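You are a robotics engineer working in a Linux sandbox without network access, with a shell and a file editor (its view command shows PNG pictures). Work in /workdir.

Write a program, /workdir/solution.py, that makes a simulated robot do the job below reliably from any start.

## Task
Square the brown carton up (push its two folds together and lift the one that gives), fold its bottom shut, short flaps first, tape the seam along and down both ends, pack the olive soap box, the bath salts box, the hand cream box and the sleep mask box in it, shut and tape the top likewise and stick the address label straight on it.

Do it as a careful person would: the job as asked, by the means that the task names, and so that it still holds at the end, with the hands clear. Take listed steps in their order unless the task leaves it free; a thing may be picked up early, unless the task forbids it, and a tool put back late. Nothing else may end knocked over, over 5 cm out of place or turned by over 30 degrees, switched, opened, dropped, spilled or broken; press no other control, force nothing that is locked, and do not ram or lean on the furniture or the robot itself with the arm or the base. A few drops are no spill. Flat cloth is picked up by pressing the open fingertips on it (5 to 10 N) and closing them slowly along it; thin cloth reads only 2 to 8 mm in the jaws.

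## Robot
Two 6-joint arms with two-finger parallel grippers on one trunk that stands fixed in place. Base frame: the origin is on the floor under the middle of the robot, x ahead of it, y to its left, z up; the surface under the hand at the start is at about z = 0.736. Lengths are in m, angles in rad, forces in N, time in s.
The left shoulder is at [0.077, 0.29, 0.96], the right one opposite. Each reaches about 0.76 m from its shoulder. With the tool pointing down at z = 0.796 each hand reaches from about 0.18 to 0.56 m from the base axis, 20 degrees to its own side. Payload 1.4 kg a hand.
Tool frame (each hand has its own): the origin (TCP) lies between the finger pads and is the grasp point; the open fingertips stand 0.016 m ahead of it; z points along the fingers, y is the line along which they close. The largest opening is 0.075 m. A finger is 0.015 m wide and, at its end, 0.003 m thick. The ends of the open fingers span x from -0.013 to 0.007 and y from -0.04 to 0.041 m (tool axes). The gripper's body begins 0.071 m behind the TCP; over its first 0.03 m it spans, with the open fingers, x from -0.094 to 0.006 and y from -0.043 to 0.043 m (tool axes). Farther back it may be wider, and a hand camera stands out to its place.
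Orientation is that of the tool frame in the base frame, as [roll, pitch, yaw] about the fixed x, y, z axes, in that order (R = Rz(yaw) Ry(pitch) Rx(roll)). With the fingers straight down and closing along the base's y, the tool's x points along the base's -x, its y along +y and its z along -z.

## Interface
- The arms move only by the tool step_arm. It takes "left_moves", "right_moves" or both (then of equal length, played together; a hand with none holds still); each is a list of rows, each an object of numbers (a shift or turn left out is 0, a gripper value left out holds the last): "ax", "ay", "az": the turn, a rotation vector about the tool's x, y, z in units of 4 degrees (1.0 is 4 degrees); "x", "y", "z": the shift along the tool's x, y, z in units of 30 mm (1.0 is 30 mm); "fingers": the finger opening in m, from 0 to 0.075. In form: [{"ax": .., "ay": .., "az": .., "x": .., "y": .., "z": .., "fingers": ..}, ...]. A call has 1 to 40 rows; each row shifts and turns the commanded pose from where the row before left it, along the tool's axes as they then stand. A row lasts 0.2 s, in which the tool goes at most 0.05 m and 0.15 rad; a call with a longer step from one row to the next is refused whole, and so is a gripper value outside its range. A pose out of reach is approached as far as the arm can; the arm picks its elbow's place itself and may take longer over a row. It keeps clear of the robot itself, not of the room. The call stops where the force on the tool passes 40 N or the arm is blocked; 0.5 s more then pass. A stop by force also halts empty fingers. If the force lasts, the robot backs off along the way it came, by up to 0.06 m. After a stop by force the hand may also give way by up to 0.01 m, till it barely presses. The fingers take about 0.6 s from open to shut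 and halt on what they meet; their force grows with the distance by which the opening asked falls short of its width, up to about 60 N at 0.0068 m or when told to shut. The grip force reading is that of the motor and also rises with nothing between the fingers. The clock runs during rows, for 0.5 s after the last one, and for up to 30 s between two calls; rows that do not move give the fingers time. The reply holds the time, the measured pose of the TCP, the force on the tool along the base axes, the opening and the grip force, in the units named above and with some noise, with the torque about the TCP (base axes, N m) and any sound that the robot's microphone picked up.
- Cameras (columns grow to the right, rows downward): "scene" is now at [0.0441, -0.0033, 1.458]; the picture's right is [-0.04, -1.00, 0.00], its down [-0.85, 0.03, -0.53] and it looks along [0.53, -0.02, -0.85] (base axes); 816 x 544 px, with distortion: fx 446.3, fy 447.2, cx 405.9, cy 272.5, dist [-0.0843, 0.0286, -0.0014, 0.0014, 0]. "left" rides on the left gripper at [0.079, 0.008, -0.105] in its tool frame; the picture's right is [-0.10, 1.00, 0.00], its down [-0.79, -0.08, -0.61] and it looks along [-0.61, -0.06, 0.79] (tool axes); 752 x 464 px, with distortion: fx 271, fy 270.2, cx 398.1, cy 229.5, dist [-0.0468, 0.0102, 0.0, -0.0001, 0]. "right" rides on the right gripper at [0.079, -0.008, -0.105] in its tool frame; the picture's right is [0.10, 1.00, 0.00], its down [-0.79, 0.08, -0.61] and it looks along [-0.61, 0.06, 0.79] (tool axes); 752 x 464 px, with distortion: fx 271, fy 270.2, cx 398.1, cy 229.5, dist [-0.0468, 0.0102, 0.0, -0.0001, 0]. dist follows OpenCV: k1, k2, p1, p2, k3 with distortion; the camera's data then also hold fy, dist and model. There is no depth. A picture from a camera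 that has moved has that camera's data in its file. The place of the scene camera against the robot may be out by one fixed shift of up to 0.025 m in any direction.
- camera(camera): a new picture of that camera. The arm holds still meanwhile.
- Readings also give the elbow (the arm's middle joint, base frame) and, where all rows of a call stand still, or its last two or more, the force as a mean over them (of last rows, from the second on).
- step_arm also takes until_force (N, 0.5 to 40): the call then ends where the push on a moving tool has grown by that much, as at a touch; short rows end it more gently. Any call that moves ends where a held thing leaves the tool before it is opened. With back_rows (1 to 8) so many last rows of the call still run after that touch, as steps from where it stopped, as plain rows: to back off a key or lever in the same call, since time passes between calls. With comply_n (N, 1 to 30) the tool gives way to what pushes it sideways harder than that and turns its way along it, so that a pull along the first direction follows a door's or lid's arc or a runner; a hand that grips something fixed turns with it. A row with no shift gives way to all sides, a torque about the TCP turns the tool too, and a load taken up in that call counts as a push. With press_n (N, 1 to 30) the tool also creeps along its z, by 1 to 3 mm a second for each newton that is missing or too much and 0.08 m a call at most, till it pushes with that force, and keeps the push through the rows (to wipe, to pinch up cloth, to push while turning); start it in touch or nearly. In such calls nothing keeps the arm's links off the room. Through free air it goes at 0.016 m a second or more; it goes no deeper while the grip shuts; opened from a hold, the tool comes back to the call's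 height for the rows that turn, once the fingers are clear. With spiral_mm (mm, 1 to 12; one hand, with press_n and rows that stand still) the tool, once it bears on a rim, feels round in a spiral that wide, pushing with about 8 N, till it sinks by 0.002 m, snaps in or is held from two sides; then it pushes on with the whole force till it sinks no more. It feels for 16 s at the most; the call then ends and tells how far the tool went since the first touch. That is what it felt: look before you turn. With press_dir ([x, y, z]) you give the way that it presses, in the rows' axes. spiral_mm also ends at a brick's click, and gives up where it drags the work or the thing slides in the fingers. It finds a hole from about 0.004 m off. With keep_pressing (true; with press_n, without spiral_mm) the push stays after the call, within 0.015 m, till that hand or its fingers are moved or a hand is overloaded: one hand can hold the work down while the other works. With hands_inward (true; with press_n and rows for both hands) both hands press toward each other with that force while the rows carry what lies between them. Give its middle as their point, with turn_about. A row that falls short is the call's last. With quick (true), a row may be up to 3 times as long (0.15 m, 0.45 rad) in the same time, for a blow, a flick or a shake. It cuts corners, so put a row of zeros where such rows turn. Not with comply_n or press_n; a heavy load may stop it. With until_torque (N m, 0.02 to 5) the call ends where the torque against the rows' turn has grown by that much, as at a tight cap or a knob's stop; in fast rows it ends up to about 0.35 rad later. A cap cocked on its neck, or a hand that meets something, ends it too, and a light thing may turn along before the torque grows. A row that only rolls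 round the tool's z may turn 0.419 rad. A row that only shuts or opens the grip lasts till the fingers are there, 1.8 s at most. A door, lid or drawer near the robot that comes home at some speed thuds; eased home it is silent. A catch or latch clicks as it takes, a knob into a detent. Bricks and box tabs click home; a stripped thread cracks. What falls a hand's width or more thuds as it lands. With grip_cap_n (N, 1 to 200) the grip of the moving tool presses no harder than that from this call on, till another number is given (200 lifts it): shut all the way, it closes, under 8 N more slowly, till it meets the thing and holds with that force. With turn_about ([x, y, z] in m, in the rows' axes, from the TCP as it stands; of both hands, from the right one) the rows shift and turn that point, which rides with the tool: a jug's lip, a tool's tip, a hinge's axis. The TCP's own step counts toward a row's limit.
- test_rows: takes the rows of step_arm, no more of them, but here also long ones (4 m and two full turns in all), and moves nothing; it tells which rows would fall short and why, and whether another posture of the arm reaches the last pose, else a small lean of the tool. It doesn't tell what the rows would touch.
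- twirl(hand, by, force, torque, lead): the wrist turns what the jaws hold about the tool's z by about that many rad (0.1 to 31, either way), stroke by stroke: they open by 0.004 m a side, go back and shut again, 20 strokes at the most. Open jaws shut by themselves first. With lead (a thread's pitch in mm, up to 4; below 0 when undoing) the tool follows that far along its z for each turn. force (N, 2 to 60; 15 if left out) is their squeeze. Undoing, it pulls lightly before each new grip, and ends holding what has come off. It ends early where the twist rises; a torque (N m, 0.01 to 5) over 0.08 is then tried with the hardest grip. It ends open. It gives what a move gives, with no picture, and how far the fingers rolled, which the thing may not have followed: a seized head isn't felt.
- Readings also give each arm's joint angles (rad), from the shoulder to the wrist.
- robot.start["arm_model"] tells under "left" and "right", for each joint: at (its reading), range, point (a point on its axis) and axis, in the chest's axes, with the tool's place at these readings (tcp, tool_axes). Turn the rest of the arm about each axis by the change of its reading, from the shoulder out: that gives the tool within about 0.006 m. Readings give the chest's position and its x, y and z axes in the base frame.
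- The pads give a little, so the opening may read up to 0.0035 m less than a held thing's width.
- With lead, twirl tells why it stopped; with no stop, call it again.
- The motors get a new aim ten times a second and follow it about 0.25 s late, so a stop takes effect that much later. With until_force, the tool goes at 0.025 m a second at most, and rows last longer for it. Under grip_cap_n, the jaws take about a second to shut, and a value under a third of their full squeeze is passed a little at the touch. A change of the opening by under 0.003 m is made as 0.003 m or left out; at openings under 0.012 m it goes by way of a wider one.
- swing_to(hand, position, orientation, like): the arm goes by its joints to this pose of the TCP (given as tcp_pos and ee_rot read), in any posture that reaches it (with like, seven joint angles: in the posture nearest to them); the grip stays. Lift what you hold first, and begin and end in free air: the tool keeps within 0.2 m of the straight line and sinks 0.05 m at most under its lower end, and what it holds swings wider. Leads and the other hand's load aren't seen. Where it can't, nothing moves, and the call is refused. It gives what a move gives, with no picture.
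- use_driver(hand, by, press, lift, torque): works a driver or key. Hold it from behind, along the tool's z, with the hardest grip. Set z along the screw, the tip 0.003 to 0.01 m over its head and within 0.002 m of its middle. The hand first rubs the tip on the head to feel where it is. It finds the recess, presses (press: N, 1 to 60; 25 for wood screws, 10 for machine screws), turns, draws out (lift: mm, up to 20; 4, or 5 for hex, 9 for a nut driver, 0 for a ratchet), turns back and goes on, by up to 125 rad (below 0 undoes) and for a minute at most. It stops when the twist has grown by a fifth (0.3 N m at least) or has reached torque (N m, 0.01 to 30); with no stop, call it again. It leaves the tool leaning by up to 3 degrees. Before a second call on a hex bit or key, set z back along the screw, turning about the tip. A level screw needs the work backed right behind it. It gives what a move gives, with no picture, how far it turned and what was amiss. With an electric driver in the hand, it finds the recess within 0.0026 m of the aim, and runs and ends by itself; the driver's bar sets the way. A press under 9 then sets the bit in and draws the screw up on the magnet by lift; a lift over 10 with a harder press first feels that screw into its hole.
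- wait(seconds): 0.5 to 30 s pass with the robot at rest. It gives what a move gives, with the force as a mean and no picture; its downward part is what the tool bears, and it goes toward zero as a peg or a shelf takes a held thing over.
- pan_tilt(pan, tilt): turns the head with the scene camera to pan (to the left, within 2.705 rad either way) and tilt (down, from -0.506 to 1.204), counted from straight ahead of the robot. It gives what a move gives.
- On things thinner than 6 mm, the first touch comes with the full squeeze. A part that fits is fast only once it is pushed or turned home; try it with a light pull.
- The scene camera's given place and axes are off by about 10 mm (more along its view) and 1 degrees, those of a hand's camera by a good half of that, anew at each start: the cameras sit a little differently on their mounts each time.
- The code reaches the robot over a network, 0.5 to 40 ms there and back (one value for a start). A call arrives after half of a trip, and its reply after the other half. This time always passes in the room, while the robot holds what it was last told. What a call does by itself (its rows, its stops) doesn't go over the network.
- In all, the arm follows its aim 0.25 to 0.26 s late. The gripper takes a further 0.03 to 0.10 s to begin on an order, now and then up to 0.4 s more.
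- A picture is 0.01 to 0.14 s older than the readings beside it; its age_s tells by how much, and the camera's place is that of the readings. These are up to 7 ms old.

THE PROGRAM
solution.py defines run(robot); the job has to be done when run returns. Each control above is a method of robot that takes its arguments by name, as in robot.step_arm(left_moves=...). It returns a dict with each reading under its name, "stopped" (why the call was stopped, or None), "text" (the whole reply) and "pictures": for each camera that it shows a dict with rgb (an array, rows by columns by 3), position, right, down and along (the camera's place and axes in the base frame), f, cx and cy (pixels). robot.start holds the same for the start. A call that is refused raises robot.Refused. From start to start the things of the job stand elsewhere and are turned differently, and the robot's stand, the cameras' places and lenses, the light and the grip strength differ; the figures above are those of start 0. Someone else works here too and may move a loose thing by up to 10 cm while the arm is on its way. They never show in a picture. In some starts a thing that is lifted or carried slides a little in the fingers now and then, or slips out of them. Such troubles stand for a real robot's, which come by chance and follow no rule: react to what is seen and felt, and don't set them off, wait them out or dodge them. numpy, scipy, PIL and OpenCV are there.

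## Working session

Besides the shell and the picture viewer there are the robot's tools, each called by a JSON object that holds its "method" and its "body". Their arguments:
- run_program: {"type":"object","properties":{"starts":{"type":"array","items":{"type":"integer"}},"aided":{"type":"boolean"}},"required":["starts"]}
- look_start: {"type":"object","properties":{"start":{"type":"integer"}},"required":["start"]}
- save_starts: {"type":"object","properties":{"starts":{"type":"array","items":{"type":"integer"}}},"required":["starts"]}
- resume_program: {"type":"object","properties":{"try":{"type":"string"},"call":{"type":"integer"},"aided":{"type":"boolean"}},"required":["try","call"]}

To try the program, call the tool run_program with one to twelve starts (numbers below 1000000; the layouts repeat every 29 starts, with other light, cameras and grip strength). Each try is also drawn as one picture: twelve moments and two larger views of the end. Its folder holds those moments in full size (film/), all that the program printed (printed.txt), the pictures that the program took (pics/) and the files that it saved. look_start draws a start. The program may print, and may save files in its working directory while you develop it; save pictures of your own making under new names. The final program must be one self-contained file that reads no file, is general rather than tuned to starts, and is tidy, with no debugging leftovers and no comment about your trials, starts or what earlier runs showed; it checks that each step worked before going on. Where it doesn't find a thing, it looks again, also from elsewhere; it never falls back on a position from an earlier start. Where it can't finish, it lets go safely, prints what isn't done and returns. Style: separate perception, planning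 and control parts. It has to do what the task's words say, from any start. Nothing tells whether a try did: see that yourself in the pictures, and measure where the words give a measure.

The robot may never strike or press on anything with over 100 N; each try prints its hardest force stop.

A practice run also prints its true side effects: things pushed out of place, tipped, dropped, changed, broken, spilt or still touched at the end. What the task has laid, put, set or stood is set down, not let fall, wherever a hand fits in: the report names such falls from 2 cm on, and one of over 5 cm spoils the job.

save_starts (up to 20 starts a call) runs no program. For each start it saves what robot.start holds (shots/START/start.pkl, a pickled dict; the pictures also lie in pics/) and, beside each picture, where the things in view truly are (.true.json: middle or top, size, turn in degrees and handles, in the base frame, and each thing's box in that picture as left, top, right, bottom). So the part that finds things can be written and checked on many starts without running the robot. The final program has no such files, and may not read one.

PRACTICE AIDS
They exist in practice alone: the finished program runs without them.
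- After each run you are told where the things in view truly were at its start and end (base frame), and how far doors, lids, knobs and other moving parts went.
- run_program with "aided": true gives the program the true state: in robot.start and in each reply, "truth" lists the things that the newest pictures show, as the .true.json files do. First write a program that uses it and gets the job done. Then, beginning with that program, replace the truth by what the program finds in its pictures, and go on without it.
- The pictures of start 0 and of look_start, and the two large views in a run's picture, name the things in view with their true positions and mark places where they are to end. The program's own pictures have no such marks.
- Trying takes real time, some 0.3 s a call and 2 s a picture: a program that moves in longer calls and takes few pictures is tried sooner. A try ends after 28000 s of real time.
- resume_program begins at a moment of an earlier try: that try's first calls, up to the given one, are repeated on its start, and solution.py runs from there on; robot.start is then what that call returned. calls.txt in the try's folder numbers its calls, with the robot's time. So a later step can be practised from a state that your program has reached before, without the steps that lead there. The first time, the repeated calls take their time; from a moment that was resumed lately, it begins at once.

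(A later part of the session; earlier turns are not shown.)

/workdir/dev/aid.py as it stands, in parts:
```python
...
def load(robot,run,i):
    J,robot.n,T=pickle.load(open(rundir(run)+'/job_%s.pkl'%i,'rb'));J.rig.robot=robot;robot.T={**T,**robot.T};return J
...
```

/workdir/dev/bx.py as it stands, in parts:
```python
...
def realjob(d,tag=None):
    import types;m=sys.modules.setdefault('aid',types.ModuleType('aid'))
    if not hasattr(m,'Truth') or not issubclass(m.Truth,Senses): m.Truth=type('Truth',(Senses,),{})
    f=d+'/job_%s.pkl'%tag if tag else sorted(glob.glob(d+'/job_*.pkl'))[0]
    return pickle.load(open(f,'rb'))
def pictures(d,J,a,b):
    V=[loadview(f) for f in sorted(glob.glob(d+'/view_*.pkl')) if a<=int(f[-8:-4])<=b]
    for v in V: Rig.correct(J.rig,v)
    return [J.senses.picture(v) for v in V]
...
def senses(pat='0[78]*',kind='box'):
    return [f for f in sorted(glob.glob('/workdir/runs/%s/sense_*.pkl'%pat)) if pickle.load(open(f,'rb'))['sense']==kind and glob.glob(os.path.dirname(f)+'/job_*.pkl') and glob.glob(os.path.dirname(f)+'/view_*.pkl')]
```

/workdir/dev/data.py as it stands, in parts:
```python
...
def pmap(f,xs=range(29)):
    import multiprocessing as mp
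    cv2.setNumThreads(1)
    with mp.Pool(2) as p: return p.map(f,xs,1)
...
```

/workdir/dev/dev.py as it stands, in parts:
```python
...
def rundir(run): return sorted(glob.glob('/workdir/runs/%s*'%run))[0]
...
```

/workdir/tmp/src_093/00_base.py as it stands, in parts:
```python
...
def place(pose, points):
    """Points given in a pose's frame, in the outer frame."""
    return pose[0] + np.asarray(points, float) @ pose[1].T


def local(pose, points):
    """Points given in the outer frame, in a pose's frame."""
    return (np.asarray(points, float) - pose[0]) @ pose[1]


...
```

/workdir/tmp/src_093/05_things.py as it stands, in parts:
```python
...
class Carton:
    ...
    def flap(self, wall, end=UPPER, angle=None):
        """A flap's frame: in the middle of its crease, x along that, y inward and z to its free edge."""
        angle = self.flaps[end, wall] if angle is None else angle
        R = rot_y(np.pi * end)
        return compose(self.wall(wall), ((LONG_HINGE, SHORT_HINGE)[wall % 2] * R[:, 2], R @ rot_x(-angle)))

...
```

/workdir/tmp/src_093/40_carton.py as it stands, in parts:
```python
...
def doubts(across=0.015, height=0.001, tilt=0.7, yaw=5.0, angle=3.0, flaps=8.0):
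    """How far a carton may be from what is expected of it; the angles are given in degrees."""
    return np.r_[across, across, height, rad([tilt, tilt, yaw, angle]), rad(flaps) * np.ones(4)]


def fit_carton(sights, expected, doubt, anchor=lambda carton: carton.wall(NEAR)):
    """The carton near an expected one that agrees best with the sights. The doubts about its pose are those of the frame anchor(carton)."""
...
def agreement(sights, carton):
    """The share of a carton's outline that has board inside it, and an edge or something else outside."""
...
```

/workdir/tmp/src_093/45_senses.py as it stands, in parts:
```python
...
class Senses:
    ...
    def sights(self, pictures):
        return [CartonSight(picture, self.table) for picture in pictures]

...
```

```bash
cd /workdir && cat dev/bx.py tmp/k1.py tmp/k6.py; cat dev/aid.py | head -120
```

```text
"test set for the goods finder: surveys and box senses of runs"
from dry import *
import warnings;warnings.simplefilter('ignore')
def realjob(d,tag=None):
    import types;m=sys.modules.setdefault('aid',types.ModuleType('aid'))
    if not hasattr(m,'Truth') or not issubclass(m.Truth,Senses): m.Truth=type('Truth',(Senses,),{})
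    f=d+'/job_%s.pkl'%tag if tag else sorted(glob.glob(d+'/job_*.pkl'))[0]
    return pickle.load(open(f,'rb'))
def pictures(d,J,a,b):
    V=[loadview(f) for f in sorted(glob.glob(d+'/view_*.pkl')) if a<=int(f[-8:-4])<=b]
    for v in V: Rig.correct(J.rig,v)
    return [J.senses.picture(v) for v in V]
def truebox(J,t):
    p=compose(J.senses.G,tpose(t));return p,np.array(t['size'])/2
def surveys(pat='08[3-9]'): return [os.path.dirname(f) for f in sorted(glob.glob('/workdir/runs/%s*/job_1.pkl'%pat))]
def senses(pat='0[78]*',kind='box'):
    return [f for f in sorted(glob.glob('/workdir/runs/%s/sense_*.pkl'%pat)) if pickle.load(open(f,'rb'))['sense']==kind and glob.glob(os.path.dirname(f)+'/job_*.pkl') and glob.glob(os.path.dirname(f)+'/view_*.pkl')]
import sys;sys.path.insert(0,'/workdir/dev')
from bx import *
"k1.py run sense...: overlay of fitted (red) and true (green) carton"
d=rundir(sys.argv[1]);J=realjob(d)[0];ims=[]
def draw(im,v,c,col,o,z):
    for p,h in c.panels()[:8]:
        cv2.polylines(im,[np.int32((v.project(place(p,np.array([(-1,0,-1),(1,0,-1),(1,0,1),(-1,0,1)])*h))-o)*z*8)],True,col,1,cv2.LINE_AA,3)
for n in sys.argv[2:]:
    S=pickle.load(open(d+'/sense_%04d.pkl'%abs(int(n)),'rb'));J.senses.usual=S['usual']
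    for P in pictures(d,J,*S['views'])[:3]:
        v=P.view;c=S['got'] or S['true'];px=v.project(corners(c.bounds()));m=(px.max(0)+px.min(0))/2;r=np.ptp(px,axis=0).max()/2+5;z=210/r;o=m-r
        im=cv2.warpAffine(bgr(v),np.array([[z,0,-o[0]*z],[0,z,-o[1]*z]]),(420,420),flags=cv2.INTER_CUBIC)
        if int(n)>0: draw(im,v,S['true'],(0,255,0),o,z);draw(im,v,c,(0,0,255),o,z)
        ims.append(im)
mont(ims,'/workdir/tmp/m0.png',3,1)
import sys;sys.path.insert(0,'/workdir/dev')
from bx import *
"pose errors of standing cartons for some MISAIM values"
V=[(1e-3,1e-3),(.3,1.5),(.3,3),(1,3)]
def one(d):
    J=realjob(d)[0];o=[]
    for f in sorted(glob.glob(d+'/sense_*.pkl'))[::3]:
        S=pickle.load(open(f,'rb'))
        if S['sense']!='carton' or S['true'] is None or S['got'] is None: continue
        e,t,g=S['expected'],S['true'],S['got']
        if apart(e.pose,t.pose)[0]>.025 or apart(g.pose,t.pose)[0]>.01: continue
        if g.shut(LOWER): e=Carton(e.pose,e.angle,np.where(np.abs(e.flaps)<rad(25),0,e.flaps))
        J.senses.usual=S['usual'];s=J.senses.sights(pictures(d,J,*S['views']));r=[]
        for v in V:
            sol.MISAIM[:]=v;n=fit_carton(s,e,doubts_at_rest(e));r.append([norm((n.pose[0]-t.pose[0])[:2])*1000,deg(apart(n.pose,t.pose)[1]),abs(deg(n.angle-t.angle)),np.median(np.abs(deg(n.flaps-t.flaps))[0]),S['find']])
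        o.append(r)
    return np.array(o)
A=np.vstack(pmap(one,sorted(glob.glob('/workdir/runs/'+sys.argv[1]))))
for k in (0,1):
    B=A[A[:,0,4]==k];print(len(B));print(np.c_[np.round(np.sqrt((B**2).mean(0)),2),np.round(B.max(0),1)])
"runs Job steps with logging; truth senses where asked"
import warnings;warnings.simplefilter("ignore")
from feas import *
class Truth(Senses):
    "logs the senses against the truth; saves the pictures for offline work"
    USE=set();G=None
    def true_carton(s,e):
        for g in (e,e.inverted()):
            c=true_carton(s.now,g);c=c.at(compose(s.G,c.pose));c=c if g is e else c.inverted()
            if c.pose[1][:,2]@e.pose[1][:,2]>-.3: break
        return c
    def true(s,n,e,*a):
        if n in('carton','hanging'): return s.true_carton(e)
        if n=='gun': p=compose(s.G,tpose(s.now['red tape gun']));return vec(*p[0][:2],e[0][2]),p[1]
        if n=='label': p=compose(s.G,tpose(s.now['address label']));y0=heading(e[1][:,0]);return p[0],rot_z(y0+wrap(heading(p[1][:,1])-y0,np.pi))
        if n=='box':
            t=s.now[a[0]];p=compose(s.G,tpose(t));y=heading(p[1][:,int(t['size'][1]>t['size'][0])]);y0=heading(e[1][:,0]);return p[0],rot_z(y0+wrap(y-y0,np.pi))
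        if n=='gun_grip':
            g=s.now['red tape gun'];P=compose(s.rig.pose('right'),invert(e));c=local(P,place(s.G,g['centre']));d=c-local(P,place(s.G,g['handles'][0]))
            return compose(invert((c,rot_y(-np.arctan2(d[2],d[0])))),e)
def diff(a,e):
    if isinstance(a,Carton): return '%s th%.0f up%s lo%s'%(diff(a.pose,e.pose),deg(a.angle),*np.round(deg(a.flaps)).astype(int))
    return 'd%s r%s'%(np.round(local(e,a[0])*1000).astype(int),np.round(deg(turn_of(e[1].T@a[1]))).astype(int))
def sq(t): return ' '.join(t.split()).replace('[ ','[')
def logged(s,n,e,a,real,tag=''):
    r=s.rig.robot;n0=r.n;s.now={};got=full=None;look=Rig.look;AG.clear()
    def lk(rig,name='scene'): v=look(rig,name);s.now.update(v.truth);return v
    Rig.look=lk
    try: full=real();got=full[0] if tag and n=='box' else full
    except Unfinished as x:
        if n not in s.USE or tag: raise
        print('   sense',n,'failed:',x)
    finally:
        Rig.look=look
        try: t=s.true(n,got or e,*a) if s.now and s.G else None
        except (KeyError,AttributeError) as x: t=None
        pickle.dump(dict(sense=n,find=bool(tag),expected=e,details=a,true=t,got=got,views=(n0+1,r.n),usual=s.usual),open('sense_%04d.pkl'%r.n,'wb'))
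        big=got is None or (t is not None and worst_err(got,t)>.008)
        line=sq('#%d %s%s %s'%(r.n,tag,n,diff(got or t or e,e))+(' FAILED' if got is None else ' ERR '+err(got,t) if t is not None else '')+(' ag%.2f'%AG[-1] if AG else ''))
        with open('trace.txt','a') as f: print(line,file=f)
        if big or LOUD: print(line)
    return t if n in s.USE and t is not None and not tag else full
LOUD=[];AG=[]
_ag=sol.agreement
def ag(*a): AG.append(_ag(*a));return AG[-1]
sol.agreement=ag
_ts=sol.tape_shares
def ts(*a): r=_ts(*a);print('tape shares',[None if x is None else round(float(x),2) for x in r]);return r
sol.tape_shares=ts
def worst_err(g,t): return .6*norm(rim_points(stacked(g.panels()))-rim_points(stacked(t.panels())),axis=1)[:160].max() if isinstance(g,Carton) else np.dot(apart(g,t),(1,.05))
def wrapsense(n): setattr(Truth,n,lambda s,e,*a:logged(s,n,e,a,lambda:getattr(Senses,n)(s,e,*a)))
def err(g,t): return diff(Carton(g.pose,g.angle-t.angle,g.flaps-t.flaps),t) if isinstance(g,Carton) else diff(g,t)
for n in('carton','hanging','gun','gun_grip','box','label'): wrapsense(n)
_find=Bench.find
def find(J,name,finder,*places):
    J.rest();n,e={'carton':('carton',J.carton),'tape gun':('gun',J.gun),'label':('label',J.label)}.get(name) or (('box',J.goods[name][0]) if name in GOODS else ('label',finder.keywords['guess']))
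    return logged(J.senses,n,e,(name,),lambda:_find(J,name,finder,*places),'find ')
Bench.find=find
_perf=Job.perform
def perform(s,p):
    if not s.rig.load['left'].source or 1: save(s,'c%d'%s.rig.robot.n,True)
    print('> #%d'%s.rig.robot.n,p.manoeuvre.func.__name__,brief(result(p)),worst(p) if p.ease()<.001 else '');return _perf(s,p)
Job.perform=perform
_call=Rig.call
def call(s,name,**kw):
    "trace of each move to trace.txt"
    r=_call(s,name,**kw)
    if name=='step_arm':
        import traceback
        w=next(('%s:%d'%(fr.name,fr.lineno) for fr in traceback.extract_stack()[::-1] if ('60_moves' in fr.filename or '80_job' in fr.filename) and fr.name!='roll'),'')
        T=s.robot.now;t=''
        try: c=true_carton(T);t='C%s y%.0f z%s th%.0f %s'%(np.round(c.pose[0]*1000).astype(int),deg(heading(c.pose[1][:,0])),np.round(c.pose[1][:,2],2),deg(c.angle),np.round(deg(c.flaps)).astype(int).ravel())
        except Exception: c=None
        with open('trace.txt','a') as f: print(sq('#%d %s %s %s'%(s.robot.n,w,' '.join('%s lag%s P%s w%.1f'%(h[0],np.round(s.lag(h)*1000).astype(int),np.round(s.push(h)).astype(int),s.width(h)*1000) for h in HANDS if h+'_moves' in kw),t)),file=f)
        with open('trace.pkl','ab') as f: pickle.dump(dict(n=s.robot.n,where=w,T=T,aim=dict(s.aim),pose={h:s.pose(h) for h in HANDS},w={h:s.width(h) for h in HANDS},load=dict(s.load),text=r['text'],t=r.get('t')),f)
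    return r
Rig.call=call
def save(J,i,quiet=False):
    r=J.rig.robot;J.rig.robot=None;J.rig.reading={k:v for k,v in J.rig.reading.items() if k!='pictures'}
    pickle.dump((J,r.n,r.T),open('job_%s.pkl'%i,'wb'));J.rig.robot=r
    if not quiet: print('== step',i,'at call',r.n,'t %.0f cpu %.0f'%(J.rig.reading['t'],time.process_time()))
def load(robot,run,i):
    J,robot.n,T=pickle.load(open(rundir(run)+'/job_%s.pkl'%i,'rb'));J.rig.robot=robot;robot.T={**T,**robot.T};return J
def quiet():
    "everything goes to log.txt; only troubles are printed"
    import builtins;P=builtins.print
    def pr(*a,**k):
        if 'file' in k: return P(*a,**k)
        t=' '.join(map(str,a))
        with open('log.txt','a') as f: P(t,file=f)
        if t.startswith(('Trouble','UNFIN','The label')): P(t[:130])
    builtins.print=pr
def steps(J,first=0,last=99,attempts=2):
    sol.ATTEMPTS=attempts
    for i,(n,f) in list(enumerate(J.steps()))[first:last+1]:
        if not J.carry_out(n,f):
            for c in CAMERAS: J.rig.look(c)
            save(J,'end');break
        if i==0 and J.rig.robot.T:
            from data import gauge
            J.senses.G=gauge(flat_of(J.carton),J.rig.robot.T)
        save(J,i+1)
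    return J
def fresh(robot): rig=Rig(robot);return Job(rig,Truth(rig))
def quick(robot):
    "a Job as after the survey, from the stored world of this start (0..28)"
    from data import gauge,raw
    s=int(os.getcwd().split('start')[-1]);r0,f,B,g,l,tb,bases=world(s);rig=Rig(robot);rig.arm,rig.mount=r0.arm,r0.mount
    for h in HANDS: rig.anchor(h)
    rig.turn_head(-0.2,1.0)
    J=Job(rig,Truth(rig));J.table,J.carton,J.goods,J.gun,J.gun_home,J.label=tb,lying(f,rad(2)),B,g,g,l;J.senses.table=tb;J.senses.G=gauge(f,raw(s)[3]);J.senses.usual=bases if isinstance(bases,dict) else {}
    J.rest();return J
```

```bash
cd /workdir && cat > tmp/k8.py <<'E'
import sys;sys.path.insert(0,'/workdir/dev')
from bx import *
"hanging senses: per-camera agreement and right flap error"
def one(f):
    d=os.path.dirname(f);J=realjob(d)[0];S=pickle.load(open(f,'rb'));e,t=S['expected'],S['true']
    if t is None: return ''
    J.senses.usual=S['usual'];s=J.senses.sights(pictures(d,J,*S['views']));o=f[14:25]+' '+f[-8:-4]
    g=vec(0,0,FLAP-.022)
    for sub in (s,s[:2]):
        c=fit_carton(sub,e,doubts(0.006,0.006,6,6,10,(1,1,1,6)),lambda c:c.flap(LEFT))
        o+=' | %.2f %s err%s'%(agreement(sub,c),np.round([agreement([x],c) for x in sub],2),np.round(1000*local(t.flap(RIGHT),place(c.flap(RIGHT),g))-1000*g).astype(int))
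    return o+' exp%s'%np.round(1000*local(t.flap(RIGHT),place(e.flap(RIGHT),g))-1000*g).astype(int)
print('\n'.join(pmap(one,senses(sys.argv[1],'hanging'))))
E
python3 tmp/k8.py '09[3]*'; python3 tmp/k8.py '089*'
```

```text
093_start54 0160 | 0.63 [0.9  0.87 0.35] err[ 0 -3 -5] | 0.93 [0.9  0.92] err[ 0 -1 -4] exp[-15  -2  16]
093_start56 0128 | 0.70 [0.87 0.83 0.51] err[ 0 -2 -3] | 0.88 [0.87 0.85] err[ 1 -1 -2] exp[-8 -1 16]
093_start58 0104 | 0.84 [0.84 0.88 0.79] err[-1 -2 -5] | 0.89 [0.84 0.9 ] err[ 1 -1 -4] exp[-8  3 16]
093_start59 0134 | 0.82 [0.9  0.74 0.8 ] err[ 1  0 -3] | 0.84 [0.9  0.77] err[ 1 -1 -4] exp[-8 -3 26]
093_start60 0101 | 0.89 [0.92 0.89 0.84] err[-1 -2 -4] | 0.92 [0.91 0.9 ] err[ 0 -2 -4] exp[-15  -2  20]
093_start61 0146 | 0.82 [0.87 0.82 0.78] err[-1 -2 -4] | 0.88 [0.88 0.84] err[-1  0 -2] exp[-29  -5  37]
093_start62 0121 | 0.81 [0.93 0.82 0.72] err[ 0  0 -3] | 0.90 [0.92 0.85] err[ 1 -1 -4] exp[-11  -2  17]
093_start63 0105 | 0.45 [0.91 0.83 0.15] err[-1 -3 -5] | 0.90 [0.88 0.89] err[ 0 -1 -4] exp[-28  -5  39]
093_start63 0205 | 0.47 [0.88 0.75 0.18] err[-2 -4 -7] | 0.90 [0.87 0.89] err[ 0 -2 -6] exp[-26 -10  20]
093_start63 0252 | 0.45 [0.92 0.8  0.15] err[-1 -4 -6] | 0.82 [0.87 0.75] err[ 1 -3 -5] exp[-29   2  56]
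093_start63 0332 | 0.48 [0.88 0.57 0.3 ] err[-1 -5 -6] | 0.90 [0.88 0.87] err[-1 -2 -4] exp[-35 -12  27]
093_start63 0412 | 0.46 [0.89 0.85 0.1 ] err[-1 -3 -6] | 0.92 [0.9  0.89] err[ 0 -1 -4] exp[-27  -9  25]
093_start64 0134 | 0.83 [0.88 0.81 0.79] err[ 0 -1 -5] | 0.86 [0.88 0.81] err[ 0 -1 -4] exp[-13  -1  18]
093_start65 0136 | 0.56 [0.89 0.85 0.29] err[ 0 -1 -6] | 0.90 [0.89 0.88] err[ 0 -1 -6] exp[-10   5  26]
093_start66 0185 | 0.64 [0.89 0.8  0.44] err[ 0  0 -2] | 0.85 [0.88 0.81] err[-1 -1 -3] exp[-4  3 34]
093_start67 0173 | 0.68 [0.87 0.85 0.47] err[ 2  0 -2] | 0.87 [0.88 0.82] err[ 2 -2 -3] exp[-9 -1 17]
089_start44 0102 | 0.77 [0.92 0.84 0.65] err[-1 -2 -6] | 0.89 [0.89 0.85] err[ 0 -1 -5] exp[-21  -2  28]
089_start46 0153 | 0.80 [0.87 0.79 0.73] err[ 1 -1 -6] | 0.87 [0.85 0.85] err[ 2 -2 -6] exp[-5 -6  3]
089_start48 0114 | 0.73 [0.77 0.83 0.66] err[ 1 -2 -5] | 0.82 [0.78 0.84] err[ 1 -2 -4] exp[-10  -1  30]
089_start49 0126 | 0.85 [0.91 0.82 0.81] err[ 0 -2 -4] | 0.90 [0.9  0.87] err[ 0 -2 -4] exp[-17   0  26]
089_start50 0106 | 0.47 [0.86 0.82 0.18] err[ 0 -1 -2] | 0.89 [0.91 0.84] err[ 1 -1 -3] exp[-6  2 23]
089_start51 0124 | 0.73 [0.91 0.74 0.62] err[-1 -3 -5] | 0.87 [0.9  0.81] err[ 0 -2 -4] exp[-2  5 25]
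089_start52 0117 | 0.81 [0.84 0.81 0.77] err[ 0 -4 -7] | 0.81 [0.82 0.77] err[ 0 -4 -7] exp[-9  3 22]
089_start53 0105 | 0.65 [0.84 0.86 0.45] err[-1  0 -3] | 0.86 [0.83 0.85] err[ 0 -1 -4] exp[-7  3 22]
089_start54 0145 | 0.67 [0.75 0.78 0.55] err[-1 -3 -4] | 0.82 [0.78 0.84] err[ 0 -1 -2] exp[-11 -10  17]
089_start55 0102 | 0.88 [0.94 0.85 0.85] err[ 0 -2 -5] | 0.91 [0.93 0.86] err[ 0 -2 -5] exp[-4  3 18]
089_start56 0142 | 0.68 [0.87 0.91 0.45] err[ 1 -1 -4] | 0.91 [0.89 0.89] err[ 1 -1 -4] exp[-9  4 22]
089_start57 0169 | 0.76 [0.85 0.76 0.69] err[ 1 -2 -5] | 0.83 [0.85 0.78] err[ 0 -2 -6] exp[-28 -10  20]
```

```bash
cd /workdir && cat src/10_control.py; grep -l "left the tool" runs/0[89]*/log.txt runs/0[89]*/printed.txt 2>/dev/null | sed 's/.*runs.//' | tr '\n' ' '
```

```text
# ======================================================================================
# Control: moving the arms and taking pictures
# ======================================================================================

class View:
    """A picture with its camera."""

    def __init__(self, name, picture, q, give, widths):
        self.name, self.q, self.give, self.widths, self.rgb = name, q, give, widths, picture["rgb"]
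        self.told = (np.array(picture["position"], float),
                     Rotation.from_matrix(np.column_stack([picture[k] for k in ("right", "down", "along")])).as_matrix())
        self.pose, self.hands, self.balls = self.told, {}, {}
        self.focal = vec(picture["f"], picture.get("fy", picture["f"]))
        self.centre = vec(picture["cx"], picture["cy"])
        self.dist = np.array(picture.get("dist", np.zeros(5)), float)

    def _distortion(self, x, y):
        k1, k2, p1, p2, k3 = self.dist
        r = np.minimum(x * x + y * y, 4.0)
        return 1 + r * (k1 + r * (k2 + r * k3)), 2 * p1 * x * y + p2 * (r + 2 * x * x), p1 * (r + 2 * y * y) + 2 * p2 * x * y

    def project(self, points, pose=None):
        P = local(pose or self.pose, points)
        depth = np.maximum(P[..., 2], 1e-3)
        x, y = P[..., 0] / depth, P[..., 1] / depth
        gain, dx, dy = self._distortion(x, y)
        return np.stack([x * gain + dx, y * gain + dy], -1) * self.focal + self.centre

    def rays(self, pixels):
        xd, yd = np.moveaxis((np.asarray(pixels, float) - self.centre) / self.focal, -1, 0)
        x, y = xd, yd
        for _ in range(10):
            gain, dx, dy = self._distortion(x, y)
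            x, y = (xd - dx) / gain, (yd - dy) / gain
        return np.stack([x, y, np.ones_like(x)], -1) @ self.pose[1].T


class Rig:
    """The robot, moved in true poses: makes up for the readings' errors, friction, loads and pushes."""

    ROW_SHIFT, ROW_TURN = 0.044, 0.135

    def __init__(self, robot):
        self.robot, self.reading = robot, robot.start
        self.arm = {hand: TrueArm(hand) for hand in HANDS}
        self.mount = {name: np.zeros(6) for name in HANDS + ("scene",)}
        self.home = {hand: self.read_joints(hand) for hand in HANDS}
        self.sent = {hand: self.read_pose(hand) for hand in HANDS}
        self.aim = {hand: self.pose(hand) for hand in HANDS}
        self.lead = {hand: np.zeros(6) for hand in HANDS}
        self.trim = {hand: np.zeros(6) for hand in HANDS}
        self.load = {hand: Load() for hand in HANDS}

    def call(self, name, **arguments):
        try:
            reply = getattr(self.robot, name)(**arguments)
        except self.robot.Refused as refusal:
            raise Unfinished("the robot refused: %s" % refusal) from None
        if "left_tcp_pos" in reply:
            self.reading = reply
        return reply

    def read_pose(self, hand):
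        return (np.array(self.reading[hand + "_tcp_pos"]),
                Rotation.from_euler("xyz", self.reading[hand + "_ee_rot"]).as_matrix())

    def read_joints(self, hand):
        coarse = np.array(self.reading[hand + "_joint angles"])[[0, 1, 3, 4, 5, 6]]
        fine = NOMINAL[hand].joints(self.read_pose(hand))
        return fine if np.abs(fine - coarse).max() < 0.02 else coarse

    def torques(self, hand):
        """What loads the motors, from how far they are off their commands."""
        return STIFFNESS * np.clip(self.read_joints(hand) - NOMINAL[hand].joints(self.sent[hand]), -0.4, 0.4)

    def joints(self, hand):
        return self.arm[hand].from_reading(self.read_joints(hand)) + GIVE * self.torques(hand)

    def pose(self, hand):
        return self.arm[hand].forward(self.joints(hand))

    def width(self, hand):
        return self.reading[hand + "_grip_width"]

    def where(self, hand):
        """The place of the hand's working point."""
        return place(self.pose(hand), self.load[hand].point)

    def lag(self, hand):
        """Where the working point is, less where it was aimed."""
        return self.where(hand) - place(self.aim[hand], self.load[hand].point)

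    def push(self, hand):
        """The force that the working point exerts, from the motors' loads."""
        arm, q, load = self.arm[hand], self.joints(hand), self.load[hand]
        torques = -self.torques(hand) - STIFFNESS * self.lead[hand] - load.weight * arm.jacobian(q, load.centre)[2]
        trust = 1 / vec(0.4, 0.6, 0.5, 0.07, 0.07, 0.07)
        return np.linalg.lstsq(arm.jacobian(q, load.point).T * trust[:, None], torques * trust, rcond=None)[0]

    def look(self, name="scene"):
        picture = self.call("camera", camera=name)["pictures"][name]
        view = View(name, picture, {hand: self.read_joints(hand) for hand in HANDS},
                    {hand: GIVE * self.torques(hand) for hand in HANDS}, {hand: self.width(hand) for hand in HANDS})
        self.correct(view)
        return view

    def correct(self, view, hands=HANDS):
        """Give a view the true poses of its camera and of the hands."""
        for hand in hands:
            q = self.arm[hand].from_reading(view.q[hand]) + view.give[hand]
            view.hands[hand] = self.arm[hand].forward(q)
            if hands is HANDS:
                view.balls[hand] = self.arm[hand].balls(q, view.widths[hand])
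        mount = self.mount[view.name]
        view.pose = compose(view.told, (mount[:3], turn(mount[3:])))
        if view.name != "scene":
            view.pose = compose(view.hands[view.name], compose(invert(NOMINAL[view.name].forward(view.q[view.name])), view.pose))

    def turn_head(self, pan, tilt):
        self.call("pan_tilt", pan=float(pan), tilt=float(tilt))

    def wait(self, seconds):
        self.call("wait", seconds=float(seconds))

    def _commands(self, hand, poses):
        """What to command for these true poses, with the lead that overcomes each joint's friction."""
        arm = self.arm[hand]
        before, lead, commands, leads = arm.joints(self.aim[hand]), self.lead[hand], [], []
        for pose in poses:
            q = arm.joints(pose)
            friction = vec(0.005, 0.006, 0.009, 0.009, 0.007, 0.006)
            friction[1] += 0.0011 * abs(arm.gravity_torques(q)[1])
            lead = np.clip(lead + 3.0 * (q - before), -friction, friction)
            wanted = arm.to_reading(q) + lead + self.trim[hand] + arm.strain(q, self.load[hand], push_of(pose))
            wanted[2] = max(wanted[2], 0.3)
            commands.append(NOMINAL[hand].forward(np.clip(wanted, JOINT_MIN + 0.003, JOINT_MAX - 0.003)))
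            leads.append(lead)
            before = q
        return commands, leads

    def anchor(self, hand):
        """Make the robot's commanded pose known again, where the hand now is."""
        self.aim[hand], self.lead[hand], self.trim[hand] = self.pose(hand), np.zeros(6), np.zeros(6)
        command = self._commands(hand, [self.aim[hand]])[0][0]
        try:
            self.call("swing_to", hand=hand, position=command[0].tolist(), like=self.reading[hand + "_joint angles"],
                      orientation=Rotation.from_matrix(command[1]).as_euler("xyz").tolist())
            self.sent[hand] = command
        except Unfinished:
            self.sent[hand] = self.read_pose(hand)

    def relax(self):
        """Stop pushing on anything, and forget the loads that are gone."""
        for hand in HANDS:
            self.aim[hand], self.trim[hand] = self.pose(hand), np.zeros(6)
        self.move(hold=10, **self.aim)
        self.load = {hand: load if self.width(hand) > EMPTY else Load() for hand, load in self.load.items()}

    def follow(self, paths, fingers=None, hold=0, **options):
        """Play a pose per row for each hand named."""
        count = max(len(path) for path in paths.values()) + hold
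        paths = {hand: list(path) + [path[-1]] * (count - len(path)) for hand, path in paths.items()}
        plans = {hand: self._commands(hand, path) for hand, path in paths.items()}
        steps = []
        for i in range(count):
            ends = {hand: (plan[0][i - 1] if i else self.sent[hand], plan[0][i]) for hand, plan in plans.items()}
            parts = int(max(np.max(np.divide(apart(*pair), (0.049, 0.147))) for pair in ends.values())) + 1
            steps += [(i, {hand: blend(*pair, (k + 1) / parts) for hand, pair in ends.items()}) for k in range(parts)]
        for first in range(0, len(steps), 40):
            moves = {hand + "_moves": [] for hand in paths}
            for i, step in steps[first:first + 40]:
                for hand, command in step.items():
                    shift, R = compose(invert(self.sent[hand]), command)
                    row = dict(zip(("x", "y", "z", "ax", "ay", "az"), np.r_[shift / 0.03, deg(turn_of(R)) / 4].tolist()))
                    if fingers and hand in fingers:
                        row["fingers"] = float(np.clip(fingers[hand], 0.0, OPEN))
                    moves[hand + "_moves"].append(row)
                    self.sent[hand], self.aim[hand], self.lead[hand] = command, paths[hand][i], plans[hand][1][i]
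            reply = self.call("step_arm", **moves, **options)
            if reply["stopped"] or "out of reach" in reply["text"]:
                grazed = "left the tool" in reply["text"] and not any(self.load[hand].source for hand in paths)
                for hand in HANDS:          # a stop changes the commands of both
                    paths.setdefault(hand, [self.aim[hand]] * count)
                    self.sent[hand] = self.read_pose(hand)
                    self.anchor(hand)
                if grazed:
                    reached = np.argmin(np.sum([[apart(pose, self.aim[hand])[0] for pose in path] for hand, path in paths.items()], 0))
                    return self.follow({hand: path[reached:] for hand, path in paths.items()}, fingers, **options)
                raise Unfinished("an arm was stopped: %s" % (reply["stopped"] or "out of reach"))

    def move(self, step=0.03, fingers=None, hold=0, **ways):
        """Move each hand named in straight lines through its poses, the hands in step with each other."""
        ways = {hand: way if isinstance(way, list) else [way] for hand, way in ways.items()}
        legs = max(len(way) for way in ways.values())
        ways = {hand: [self.aim[hand]] + way + [way[-1]] * (legs - len(way)) for hand, way in ways.items()}
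        limit = (min(step, self.ROW_SHIFT), min(5 * step, self.ROW_TURN))
        paths = {hand: [] for hand in ways}
        for i in range(legs):
            rows = 1 + int(max(max(*np.divide(apart(way[i], way[i + 1]), limit), norm(push_of(way[i]) - push_of(way[i + 1])) / 3)
                               for way in ways.values()))
            for hand, way in ways.items():
                paths[hand] += [blend(way[i], way[i + 1], (k + 1) / rows) for k in range(rows)]
        self.follow(paths, fingers, hold)

    def sweep(self, step=0.04, fingers=None, **ways):
        """Move each hand named evenly in its joints through these joint angles: for long ways through free air."""
        limit = (min(step, self.ROW_SHIFT), min(5 * step, self.ROW_TURN))
        paths = {}
        for hand, way in ways.items():
            arm, path = self.arm[hand], [self.aim[hand]]
            for a, b in zip([arm.joints(self.aim[hand])] + way, way):
                dense = [arm.forward(a + (b - a) * t) for t in np.linspace(0, 1, 2 + int(np.abs(b - a).max() / 0.015))]
                for pose, following in zip(dense[1:], dense[2:]):
                    if np.max(np.divide(apart(path[-1], following), limit)) > 1:
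                        path.append(pose)
                path += [dense[-1]] * 2
            paths[hand] = path[1:-1]
        self.follow(paths, fingers)

    def grip(self, most=200, **openings):
        """Set the fingers' openings; they squeeze with no more than `most` N."""
        self.follow({hand: [self.aim[hand]] * (4 if most > 60 else 7) for hand in openings}, openings, grip_cap_n=most)

    def shortfall(self, hand, pose):
        """By how much each joint is short of a pose, as far as its range goes."""
        arm = self.arm[hand]
        return arm.from_reading(np.clip(arm.to_reading(arm.joints(pose)), JOINT_MIN, JOINT_MAX)) - self.joints(hand)

    def steer(self, hand):
        """In touch: trim the commands toward the aim, across the way that the hand pushes."""
        aim, push = self.aim[hand], push_of(self.aim[hand])
        wanted = shifted(aim, push * (self.lag(hand) @ push) / max(push @ push, 1e-9))
        self.trim[hand] = np.clip(self.trim[hand] + 0.7 * self.shortfall(hand, wanted), -0.25, 0.25)

    def settle(self, *hands, rounds=2, within=0.0015):
        """In free air: trim the commands until the hands are where they are aimed."""
        for _ in range(rounds):
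            off = [hand for hand in hands if norm(self.lag(hand)) > within or apart(self.pose(hand), self.aim[hand])[1] > 0.012]
            if not off:
                return
            for hand in off:
                if norm(self.lag(hand)) > 0.006 and self.push(hand) @ unit(self.lag(hand)) < -11:
                    raise Unfinished("the %s hand has met something" % hand)
                error = self.shortfall(hand, self.aim[hand])
                self.trim[hand], self.lead[hand] = np.clip(self.trim[hand] + error, -0.25, 0.25), self.lead[hand] + 3 * error
            self.follow({hand: [self.aim[hand]] for hand in off})
081_start2/log.txt 081_start27/log.txt 082_start18/log.txt 083_start30/log.txt 083_start32/log.txt 083_start34/log.txt 083_start38/log.txt 084_start31/log.txt 088_start39/log.txt 088_start42/log.txt 089_start44/log.txt 089_start46/log.txt 089_start50/log.txt 089_start53/log.txt 089_start54/log.txt 089_start55/log.txt 089_start56/log.txt 093_start61/log.txt 093_start62/log.txt 093_start63/log.txt 093_start64/log.txt 093_start65/log.txt 081_start2/printed.txt 081_start27/printed.txt 082_start18/printed.txt 083_start30/printed.txt 088_start42/printed.txt 089_start46/printed.txt 089_start54/printed.txt 089_start55/printed.txt 089_start56/printed.txt 093_start61/printed.txt 
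```

```bash
cd /workdir && grep -h "Trouble" runs/088*/printed.txt runs/089*/printed.txt runs/093*/printed.txt | cut -c1-140 | sed 's/row [0-9]*/row N/' | sort | uniq -c | sort -rn | head -50
```

```text
      9 Trouble with shutting and taping the top: the arms have no room for it.
      5 Trouble with squaring the carton up: the carton in the hand is not to be seen.
      4 Trouble with sticking the label on: the left hand has missed its grip.
      4 Trouble with shutting and taping the top: the right hand has slipped or is caught.
      3 Trouble with shutting and taping the bottom: the tape gun in the hand is not to be seen.
      3 Trouble with shutting and taping the bottom: the arms have no room for it.
      3 Trouble with packing the olive soap box: the left hand has slipped or is caught.
      3 Trouble with packing the hand cream box: the hand cream box is not to be seen.
      2 Trouble with squaring the carton up: the left hand has slipped or is caught.
      2 Trouble with shutting and taping the top: the tape does not hold all the way.
      2 Trouble with shutting and taping the top: the left hand has missed its grip.
      2 Trouble with shutting and taping the bottom: an arm was stopped: stopped in row N (right hand): the held thing left the tool; the
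      2 Trouble with packing the olive soap box: the right hand has met something.
      2 Trouble with packing the olive soap box: the olive soap box is not where it was.
      2 Trouble with packing the hand cream box: the right hand has slipped or is caught.
      1 Trouble with turning the carton over: the right hand has slipped or is caught.
      1 Trouble with turning the carton over: it does not stand on its bottom.
      1 Trouble with sticking the label on: the right hand has slipped or is caught.
      1 Trouble with squaring the carton up: the bath salts box is not where it was.
      1 Trouble with squaring the carton up: an arm was stopped: stopped in row N (right hand): the arm was blocked (hand on something out
      1 Trouble with shutting and taping the top: the tape gun in the hand is not to be seen.
      1 Trouble with shutting and taping the bottom: the work has moved out of reach.
      1 Trouble with shutting and taping the bottom: the tape does not hold all the way.
      1 Trouble with shutting and taping the bottom: the left hand has slipped or is caught.
      1 Trouble with packing the sleep mask box: the right hand has missed its grip.
      1 Trouble with packing the sleep mask box: the left hand has slipped or is caught.
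      1 Trouble with packing the sleep mask box: the arms have no room for it.
      1 Trouble with packing the sleep mask box: an arm was stopped: stopped in row N (left hand): the held thing left the tool; the comma
      1 Trouble with packing the olive soap box: an arm was stopped: stopped in row N (right hand): the held thing left the tool; the comm
      1 Trouble with packing the olive soap box: an arm was stopped: stopped in row N (left hand): the held thing left the tool; the comma
      1 Trouble with packing the olive soap box: an arm was stopped: out of reach.
      1 Trouble with packing the hand cream box: the work has moved out of reach.
      1 Trouble with packing the hand cream box: the hand cream box is not where it was.
      1 Trouble with packing the hand cream box: an arm was stopped: stopped in row N (left hand): the held thing left the tool; the comma
```

```bash
cd /workdir && cat tmp/o1.py | head -20; cat > tmp/s1.py <<'E'
import sys;sys.path.insert(0,'/workdir/dev')
from bx import *
def trace(d):
    o=[]
    with open(d+'/trace.pkl','rb') as f:
        while 1:
            try: o.append(pickle.load(f))
            except EOFError: return o
if __name__=='__main__':
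  for d in sorted(glob.glob('/workdir/runs/'+sys.argv[1])):
    if not os.path.exists(d+'/trace.pkl'): continue
    T=trace(d)
    for i,t in enumerate(T):
        if 'left the tool' in t['text']:
            h='left' if '(left hand)' in t['text'] else 'right'
            if T[i-1]['load'][h].weight or t['load'][h].weight:
                j=i
                while T[j-1]['load'][h].weight: j-=1
                print(d[14:],t['n'],t['where'],h,'held %.0fs'%(t['t']-T[j-1]['t']),'w',[round(x['w'][h]*1000,1) for x in T[i-4:i+1]],np.round(t['pose'][h][0],2),np.round(t['pose'][h][1][:,2],2))
E
python3 tmp/s1.py '0[789]*'
```

```text
import sys;sys.path.insert(0,'/workdir/dev')
from dry import *
import warnings;warnings.simplefilter('ignore')
def trace(d):
    L=[];f=open(d+'/trace.pkl','rb')
    while 1:
        try: L.append(pickle.load(f))
        except EOFError: return L
def gaugeof(d):
    import types;m=sys.modules.setdefault('aid',types.ModuleType('aid'))
    if not hasattr(m,'Truth'): m.Truth=type('Truth',(),{})
    return pickle.load(open(sorted(glob.glob(d+'/job_*.pkl'))[0],'rb'))[0].senses.G
if __name__=='__main__':
  for d in sorted(sum((glob.glob('/workdir/runs/%s*'%r) for r in sys.argv[1:]),[])):
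    if not os.path.exists(d+'/trace.pkl') or not glob.glob(d+'/job_*.pkl'): continue
    L=trace(d);G=None
    for i,t in enumerate(L):
        if t['where'].startswith('lift:') and not L[i-1]['where'].startswith('lift:'):
            G=G or gaugeof(d);o={h:[] for h in HANDS}
            for u in [L[i-3]]+L[i-1:i+3]:
073_start14 311 pick_box:519 left held 2s w [74.7, 74.7, 74.7, 51.8, 31.4] [0.37 0.08 0.82] [-0.01 -0.07 -1.  ]
073_start14 343 pick_box:519 right held 3s w [74.7, 74.7, 74.7, 53.3, 21.5] [0.36 0.09 0.83] [ 0.09  0.   -1.  ]
076_start14 382 put_box:530 right held 5s w [71.4, 71.4, 48.1, 48.1, 17.8] [0.33 0.04 1.07] [ 0.25  0.41 -0.88]
082_start18 17 put_box:547 left held 2s w [74.9, 74.9, 53.3, 48.1, 36.1] [0.42 0.07 0.84] [-0.11 -0.34 -0.93]
083_start30 80 pick_box:547 left held 3s w [66.1, 66.1, 66.1, 44.5, 13.7] [0.4  0.04 0.81] [ 0.03 -0.09 -1.  ]
088_start42 541 put_box:579 left held 7s w [52.4, 52.4, 52.4, 52.4, 22.1] [ 0.38 -0.02  0.78] [ 0. -0. -1.]
089_start46 413 put_box:585 left held 3s w [71.8, 71.8, 48.4, 48.4, 33.8] [0.33 0.09 0.86] [ 0.24  0.35 -0.9 ]
089_start54 283 tape:397 right held 72s w [21.8, 21.8, 21.8, 21.8, 0.0] [ 0.44 -0.61  0.93] [ 0.42 -0.15 -0.89]
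089_start55 322 put_box:585 right held 4s w [72.2, 72.2, 47.8, 47.8, 18.7] [0.35 0.04 0.86] [ 0.04 -0.09 -0.99]
089_start56 494 put_box:588 left held 10s w [35.8, 35.8, 35.8, 35.8, 0.0] [ 0.4  -0.03  0.79] [-0.01  0.07 -1.  ]
093_start61 300 tape:402 right held 69s w [21.8, 21.8, 21.8, 21.8, 0.0] [ 0.42 -0.66  1.03] [ 0.32 -0.82 -0.48]
```

```bash
cd /workdir && cat > tmp/s2.py <<'E'
import sys;sys.path.insert(0,'/workdir/tmp')
from s1 import *
for r,n in (('089_start54',283),('093_start61',300),('089_start55',322),('089_start56',494)):
    T=trace(rundir(r));i=[t['n'] for t in T].index(n)
    print(T[i]['text'][:330].replace('\n',' '));print([l for l in T[i]['text'].split('\n') if 'heard' in l or 'force' in l])
    for t in T[i-2:i+2]:
        g=t['T']['red tape gun'];print(t['n'],t['where'],t['t'],np.round(t['pose']['right'][0],2),np.round(g['centre'],2))
E
python3 tmp/s2.py; ls runs/093_start61 | grep -v "view_\|sense_\|job_"; tail -5 runs/093_start61/printed.txt | cut -c1-400
```

```text
t: 538.2 left_tcp_pos: [0.4212, 0.2103, 1.2228] left_ee_rot: [2.019, 0.267, 0.798] left_ft_force: [0.2, 1.0, -0.1] left_moment: [0.01, 0.0, 0.02] left_grip_width: 0.0 left_grip_force: 40.0 left_joint angles: [0.009, -0.223, 0.0, 1.492, 0.934, 0.787, -1.752] left_elbow: [0.022, 0.3001, 1.217] right_tcp_pos: [0.4352, -0.6134, 0.92
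['left_ft_force: [0.2, 1.0, -0.1]', 'left_grip_force: 40.0', 'right_ft_force: [0.3, 0.2, -0.3]', 'right_grip_force: 37.8', 'heard: thud']
281 run_tape:455 527.0 [0.28 0.03 1.05] [ 0.31 -0.01  1.  ]
282 run_tape:456 530.2 [0.28 0.03 1.05] [ 0.31 -0.01  1.  ]
283 tape:397 538.2 [ 0.44 -0.61  0.93] [ 0.57 -0.6   0.77]
285 perform:157 541.7 [ 0.46 -0.61  0.95] [ 0.57 -0.6   0.77]
t: 599.2 left_tcp_pos: [0.4112, 0.2085, 1.2399] left_ee_rot: [1.944, 0.204, 0.725] left_ft_force: [0.6, -0.5, 1.1] left_moment: [-0.03, -0.03, 0.02] left_grip_width: 0.0 left_grip_force: 46.2 left_joint angles: [-0.017, -0.269, 0.0, 1.518, 0.897, 0.714, -1.808] left_elbow: [0.01, 0.299, 1.2149] right_tcp_pos: [0.4179, -0.6573, 1
['left_ft_force: [0.6, -0.5, 1.1]', 'left_grip_force: 46.2', 'right_ft_force: [-1.7, 2.5, 0.0]', 'right_grip_force: 45.3', 'heard: thud']
298 run_tape:460 589.1 [0.29 0.04 1.04] [ 0.31 -0.01  0.99]
299 run_tape:461 592.1 [0.29 0.04 1.04] [ 0.31 -0.01  0.99]
300 tape:402 599.2 [ 0.42 -0.66  1.03] [ 0.53 -0.75  0.77]
303 perform:159 603.3 [ 0.44 -0.67  1.08] [ 0.53 -0.75  0.76]
t: 581.2 left_tcp_pos: [0.4195, 0.2045, 1.2258] left_ee_rot: [1.99, 0.229, 0.762] left_ft_force: [0.8, 0.3, 0.3] left_moment: [-0.03, 0.02, -0.03] left_grip_width: 0.0 left_grip_force: 45.4 left_joint angles: [0.019, -0.244, 0.0, 1.525, 0.89, 0.778, -1.775] left_elbow: [0.016, 0.3011, 1.2159] right_tcp_pos: [0.3523, 0.0368, 0.86
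['left_ft_force: [0.8, 0.3, 0.3]', 'left_grip_force: 45.4', 'right_ft_force: [3.2, 3.4, 0.0]', 'right_grip_force: 0.0']
calls.txt
film
film.png
log.txt
pics
printed.txt
solution.py
trace.pkl
trace.txt
Trouble with shutting and taping the top: the arms have no room for it.
Trouble with shutting and taping the top: the arms have no room for it.
Trouble with shutting and taping the top: the arms have no room for it.
Trouble with shutting and taping the top: the arms have no room for it.
Trouble with shutting and taping the top: the arms have no room for it.Traceback (most recent call last):
  File "/workdir/tmp/s2.py", line 7, in <module>
    g=t['T']['red tape gun'];print(t['n'],t['where'],t['t'],np.round(t['pose']['right'][0],2),np.round(g['centre'],2))
      ~~~~~~^^^^^^^^^^^^^^^^
KeyError: 'red tape gun'
```

```bash
cd /workdir && cat > tmp/s2.py <<'E'
import sys;sys.path.insert(0,'/workdir/tmp')
from s1 import *
for d in sorted(glob.glob('/workdir/runs/'+sys.argv[1])):
    T=trace(d);G=realjob(d,'1')[0].senses.G;o=''
    for i,t in enumerate(T[:-1]):
        if t['load']['right'].weight>3 and 'red tape gun' in t['T']:
            w,nw=t['where'].split(':')[0],T[i+1]['where'].split(':')[0]
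            if (w,nw) in(('tape','run_tape'),('run_tape','tape'),('tape','lay_gun')):
                g=t['T']['red tape gun'];P=t['pose']['right'];h=local(P,place(G,g['handles'][0]));c=local(P,place(G,g['centre']))
                o+=' %s%s%.0f'%('|'*(nw=='run_tape'),np.round(h*1000).astype(int)[[0,2]],deg(np.arctan2((c-h)[2],(c-h)[0])))
    print(d[14:],' '.join(o.split()))
E
python3 tmp/s2.py '093*';python3 tmp/s2.py '089*'
```

```text
093_start54 |[-24 -3]-1 |[-27 0]-1 [-27 -3]2 [-27 -1]1 |[-28 1]-0 [-21 -2]3 [-22 0]2
093_start56 |[-27 -1]0 [-29 -10]4 [-26 -5]8 |[-29 -7]-0 [-25 -13]0 [-25 -7]3
093_start58 |[-29 -3]-3 [-28 -5]-2 [-23 -5]4 |[-29 -3]-1 [-27 -6]-0 [-28 -4]-1
093_start59 |[-29 -1]-2 [-30 -5]-2 [-32 -1]-2 |[-31 -4]1 [-30 -7]1 [-31 -4]0
093_start60 |[-28 -6]0 [-32 -8]1 [-27 -6]0 |[-27 -2]0 [-27 -4]1 [-25 -2]-0
093_start61 |[-29 -5]0 [-28 -4]0
093_start62 |[-28 -3]0 [-30 -3]0 [-30 -4]-0 |[-29 5]-1 [-29 5]-2 [-29 4]2
093_start63 
093_start64 |[-31 4]-5 [-31 2]-4 [-31 3]-5 |[-30 -5]-1 [-30 -7]-2 [-32 -5]-2
093_start65 |[-30 -2]-1 [-30 -2]-1 [-30 -3]1 |[-29 -3]-0 [-27 -3]3 [-29 -4]2
093_start66 |[-32 -3]-5 [-32 -14]-7 [-32 -4]-6 |[-29 -3]-0 [-29 -11]-1 [-32 -3]-1 |[-34 -5]1 [-29 -11]-1 [-33 -5]-0
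093_start67 |[-32 -8]1 [-31 -7]0 [-30 -7]-0 |[-32 0]-1 [-33 1]-2 [-35 1]-2
089_start44 |[-23 -1]22 |[-29 -1]1 [-22 -5]2 [-16 -2]2 |[-27 -1]1 [-27 -5]1 [-27 -2]1
089_start46 |[-27 -4]-0 [-29 -7]1 [-23 -6]4 |[-30 -10]1 [-29 -10]-1 [-28 -8]-2
089_start48 |[-29 -5]-0 [-33 -10]0 [-29 -4]-1 |[-30 -3]1 [-32 -8]0 [-32 -3]-0
089_start49 |[-32 -5]-4 [-30 -5]-3 [-34 -5]-4 |[-29 -6]0 [-25 -4]-0 [-29 -6]-0
089_start50 |[-28 -1]0 [-31 -6]2 [-28 -1]-0 |[-30 -4]-2 [-30 -8]-1 [-29 -4]-2
089_start51 |[-30 -4]0 [-29 -11]1 [-27 -5]0 |[-29 -4]-0 [-29 -9]-0 [-22 -6]7 |[-28 -3]0 [-28 -8]1 [-27 -4]2
089_start52 |[-29 -2]-0 [-32 -4]1 [-28 -3]0 |[-29 -4]-0 [-29 -6]1 [-30 -4]0
089_start53 |[-30 -5]0 [-28 -11]1 [-28 -5]-0 |[-31 -5]0 [-28 -11]0 [-28 -4]-1
089_start54 |[-31 1]-0 [-28 -1]0
089_start55 |[-31 -2]-5 [-30 -5]-4 [-30 -3]-5 |[-34 -2]-0 [-28 -7]8 [-28 -6]11 |[-30 -3]1 [-28 -5]2 [-29 -3]4
089_start56 |[-30 -3]-0 [-28 -7]0 [-27 -3]-0
089_start57 |[-29 -3]-1 [-27 -6]-2 [-28 -2]-2 |[-32 -6]0 [-30 -10]-1 [-34 -6]-0
```

```bash
cd /workdir && grep -n "GUN\|HANDLE\|ROLL" src/05_things.py; sed -n '/^def find_gun(/,/^def find_gun_grip/p' src/35_outlines.py; sed -n 1,45p src/35_outlines.py; cat dev/sub.py; ls runs/093_start61/job_c3* | head
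```

```text
133:GUN_HEIGHT, GUN_WEIGHT = 0.029, 4.3
134:ROLL, ROLLER, GUN_CENTRE = vec(0.04, 0.01, 0.0), vec(0.141, -0.05, 0.0), vec(0.026, 0.0, -0.01)
135:HANDLE = (vec(-0.09, -0.018, 0.0), np.eye(3)), vec(0.063, 0.011, 0.015)
136:GUN_BOXES = [HANDLE, ((ROLL, np.eye(3)), vec(0.048, 0.048, 0.029)), ((vec(0.115, -0.035, 0.0), rot_z(-0.5)), vec(0.042, 0.018, 0.029))]
137:GUN_ROOM = (vec(0.0, -0.02, 0.0), np.eye(3)), vec(0.16, 0.085, GUN_HEIGHT)
138:GUN_BALLS = np.array([(x, -0.018, 0.0, 0.018) for x in (-0.14, -0.115, -0.09, -0.04)]
141:GUN_FEET = drum(0.03, 0.0, 0.05, 0.0)[::4]
142:GUN_PARTS = [corners(HANDLE), drum(0.04, 0.01, 0.0527, -0.024, 0.024), drum(0.04, 0.01, 0.036, 0.024)]
def find_gun(pictures, table):
    """The pose of the tape gun as it lies on the table, or None."""
    grid = plan_grid(0.005, table.height + 2 * GUN_HEIGHT)
    red, orange = (plan_view(pictures, mask, grid) * (table.inset(grid) > -0.1) for mask in (Picture.red, Picture.orange))
    hub = peak(grid, cv2.GaussianBlur(red, (0, 0), 4) * cv2.GaussianBlur(orange, (0, 0), 9))
    yaw = max(rad(np.arange(0, 360, 4)), key=lambda yaw: sample(red, (place(
        (hub, rot_z(yaw)), HANDLE[0][0] - ROLL + np.outer(np.linspace(-0.06, 0.06, 20), X)) - grid[0, 0])[:, 1::-1] / 0.005).sum())

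    def pose(x):
        return vec(x[0], x[1], table.height + GUN_HEIGHT) - rot_z(x[2]) @ ROLL, rot_z(x[2])

    sights = gun_sights(pictures, pose((*hub[:2], yaw)))
    x, quality = fit_outline(lambda x: [place(pose(x), part) for part in GUN_PARTS], sights, [(*hub[:2], yaw)], (0.01, 0.01, 0.1), 0.002)
    return pose(x) if quality > 0.45 else None


def find_gun_grip(pictures, hand, grip):


# ======================================================================================
# Perception: the goods, the tape gun and the label, by their outlines
# ======================================================================================

def covered(view, image, parts):
    """The sum of an image over the outline of some convex parts, given by their corners."""
    outlines = [np.clip(view.project(part), -500, 1500) for part in parts]
    pixels = np.vstack(outlines)
    (x0, y0), (x1, y1) = np.maximum(pixels.min(0), 0).astype(int), np.maximum(pixels.max(0) + 2, 0).astype(int)
    window = image[y0:y1, x0:x1]
    mask = np.zeros(window.shape, np.uint8)
    for outline in outlines if mask.size else ():
        cv2.fillConvexPoly(mask, cv2.convexHull(np.int32(8 * (outline - (x0, y0)) + 0.5)), 1, shift=3)
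    return float(np.vdot(window, mask))


def facing(pictures, point, count):
    """The pictures that show a point best: unhidden, from near and from above."""
    def worth(picture):
        view, away = picture.view, picture.view.pose[0] - point
        shown = sample(picture.open, view.project(point + 0.03 * CORNERS)).mean()
        return (shown * max(unit(away)[2], 0.2)) ** 2 * view.focal[0] / max(norm(away), 0.3)

    return sorted((picture for picture in pictures if worth(picture) > 0), key=worth, reverse=True)[:count]


def fit_outline(shape, sights, starts, spread, prior=0.01):
    """The numbers at which the parts shape(numbers) cover the most evidence, and the mean evidence under them.

    A sight is a picture, its evidence from -1 to 1, and the indices of the parts that this is about."""
    def sums(x, images):
        parts = shape(x)
        return vec(*(covered(picture.view, image, [parts[k] for k in which]) for (picture, _, which), image in zip(sights, images)))

    if not sights:
        return starts[0], -1.0
    evidence, shown = [picture.open * image for picture, image, _ in sights], [picture.open for picture, _, _ in sights]
    areas = sums(starts[0], shown) + 200
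    weights = 1 / np.sqrt(areas) / np.sqrt(areas).sum()

    def cover(x):
        return 0.001 / prior * weights @ sums(x, evidence)

def sub(f,a,b):
    import glob
    f=glob.glob('/workdir/src/%s*'%f)[0] if '/' not in f else f
    s=open(f).read();assert a in s,(f,a);open(f,'w').write(s.replace(a,b))
def between(f,a,b,new):
    import glob
    f=glob.glob('/workdir/src/%s*'%f)[0] if '/' not in f else f
    s=open(f).read();i=s.index(a);j=s.index(b,i+1) if b else len(s);open(f,'w').write(s[:i]+new+s[j:])
runs/093_start61/job_c330.pkl
runs/093_start61/job_c350.pkl
runs/093_start61/job_c370.pkl
runs/093_start61/job_c394.pkl
```

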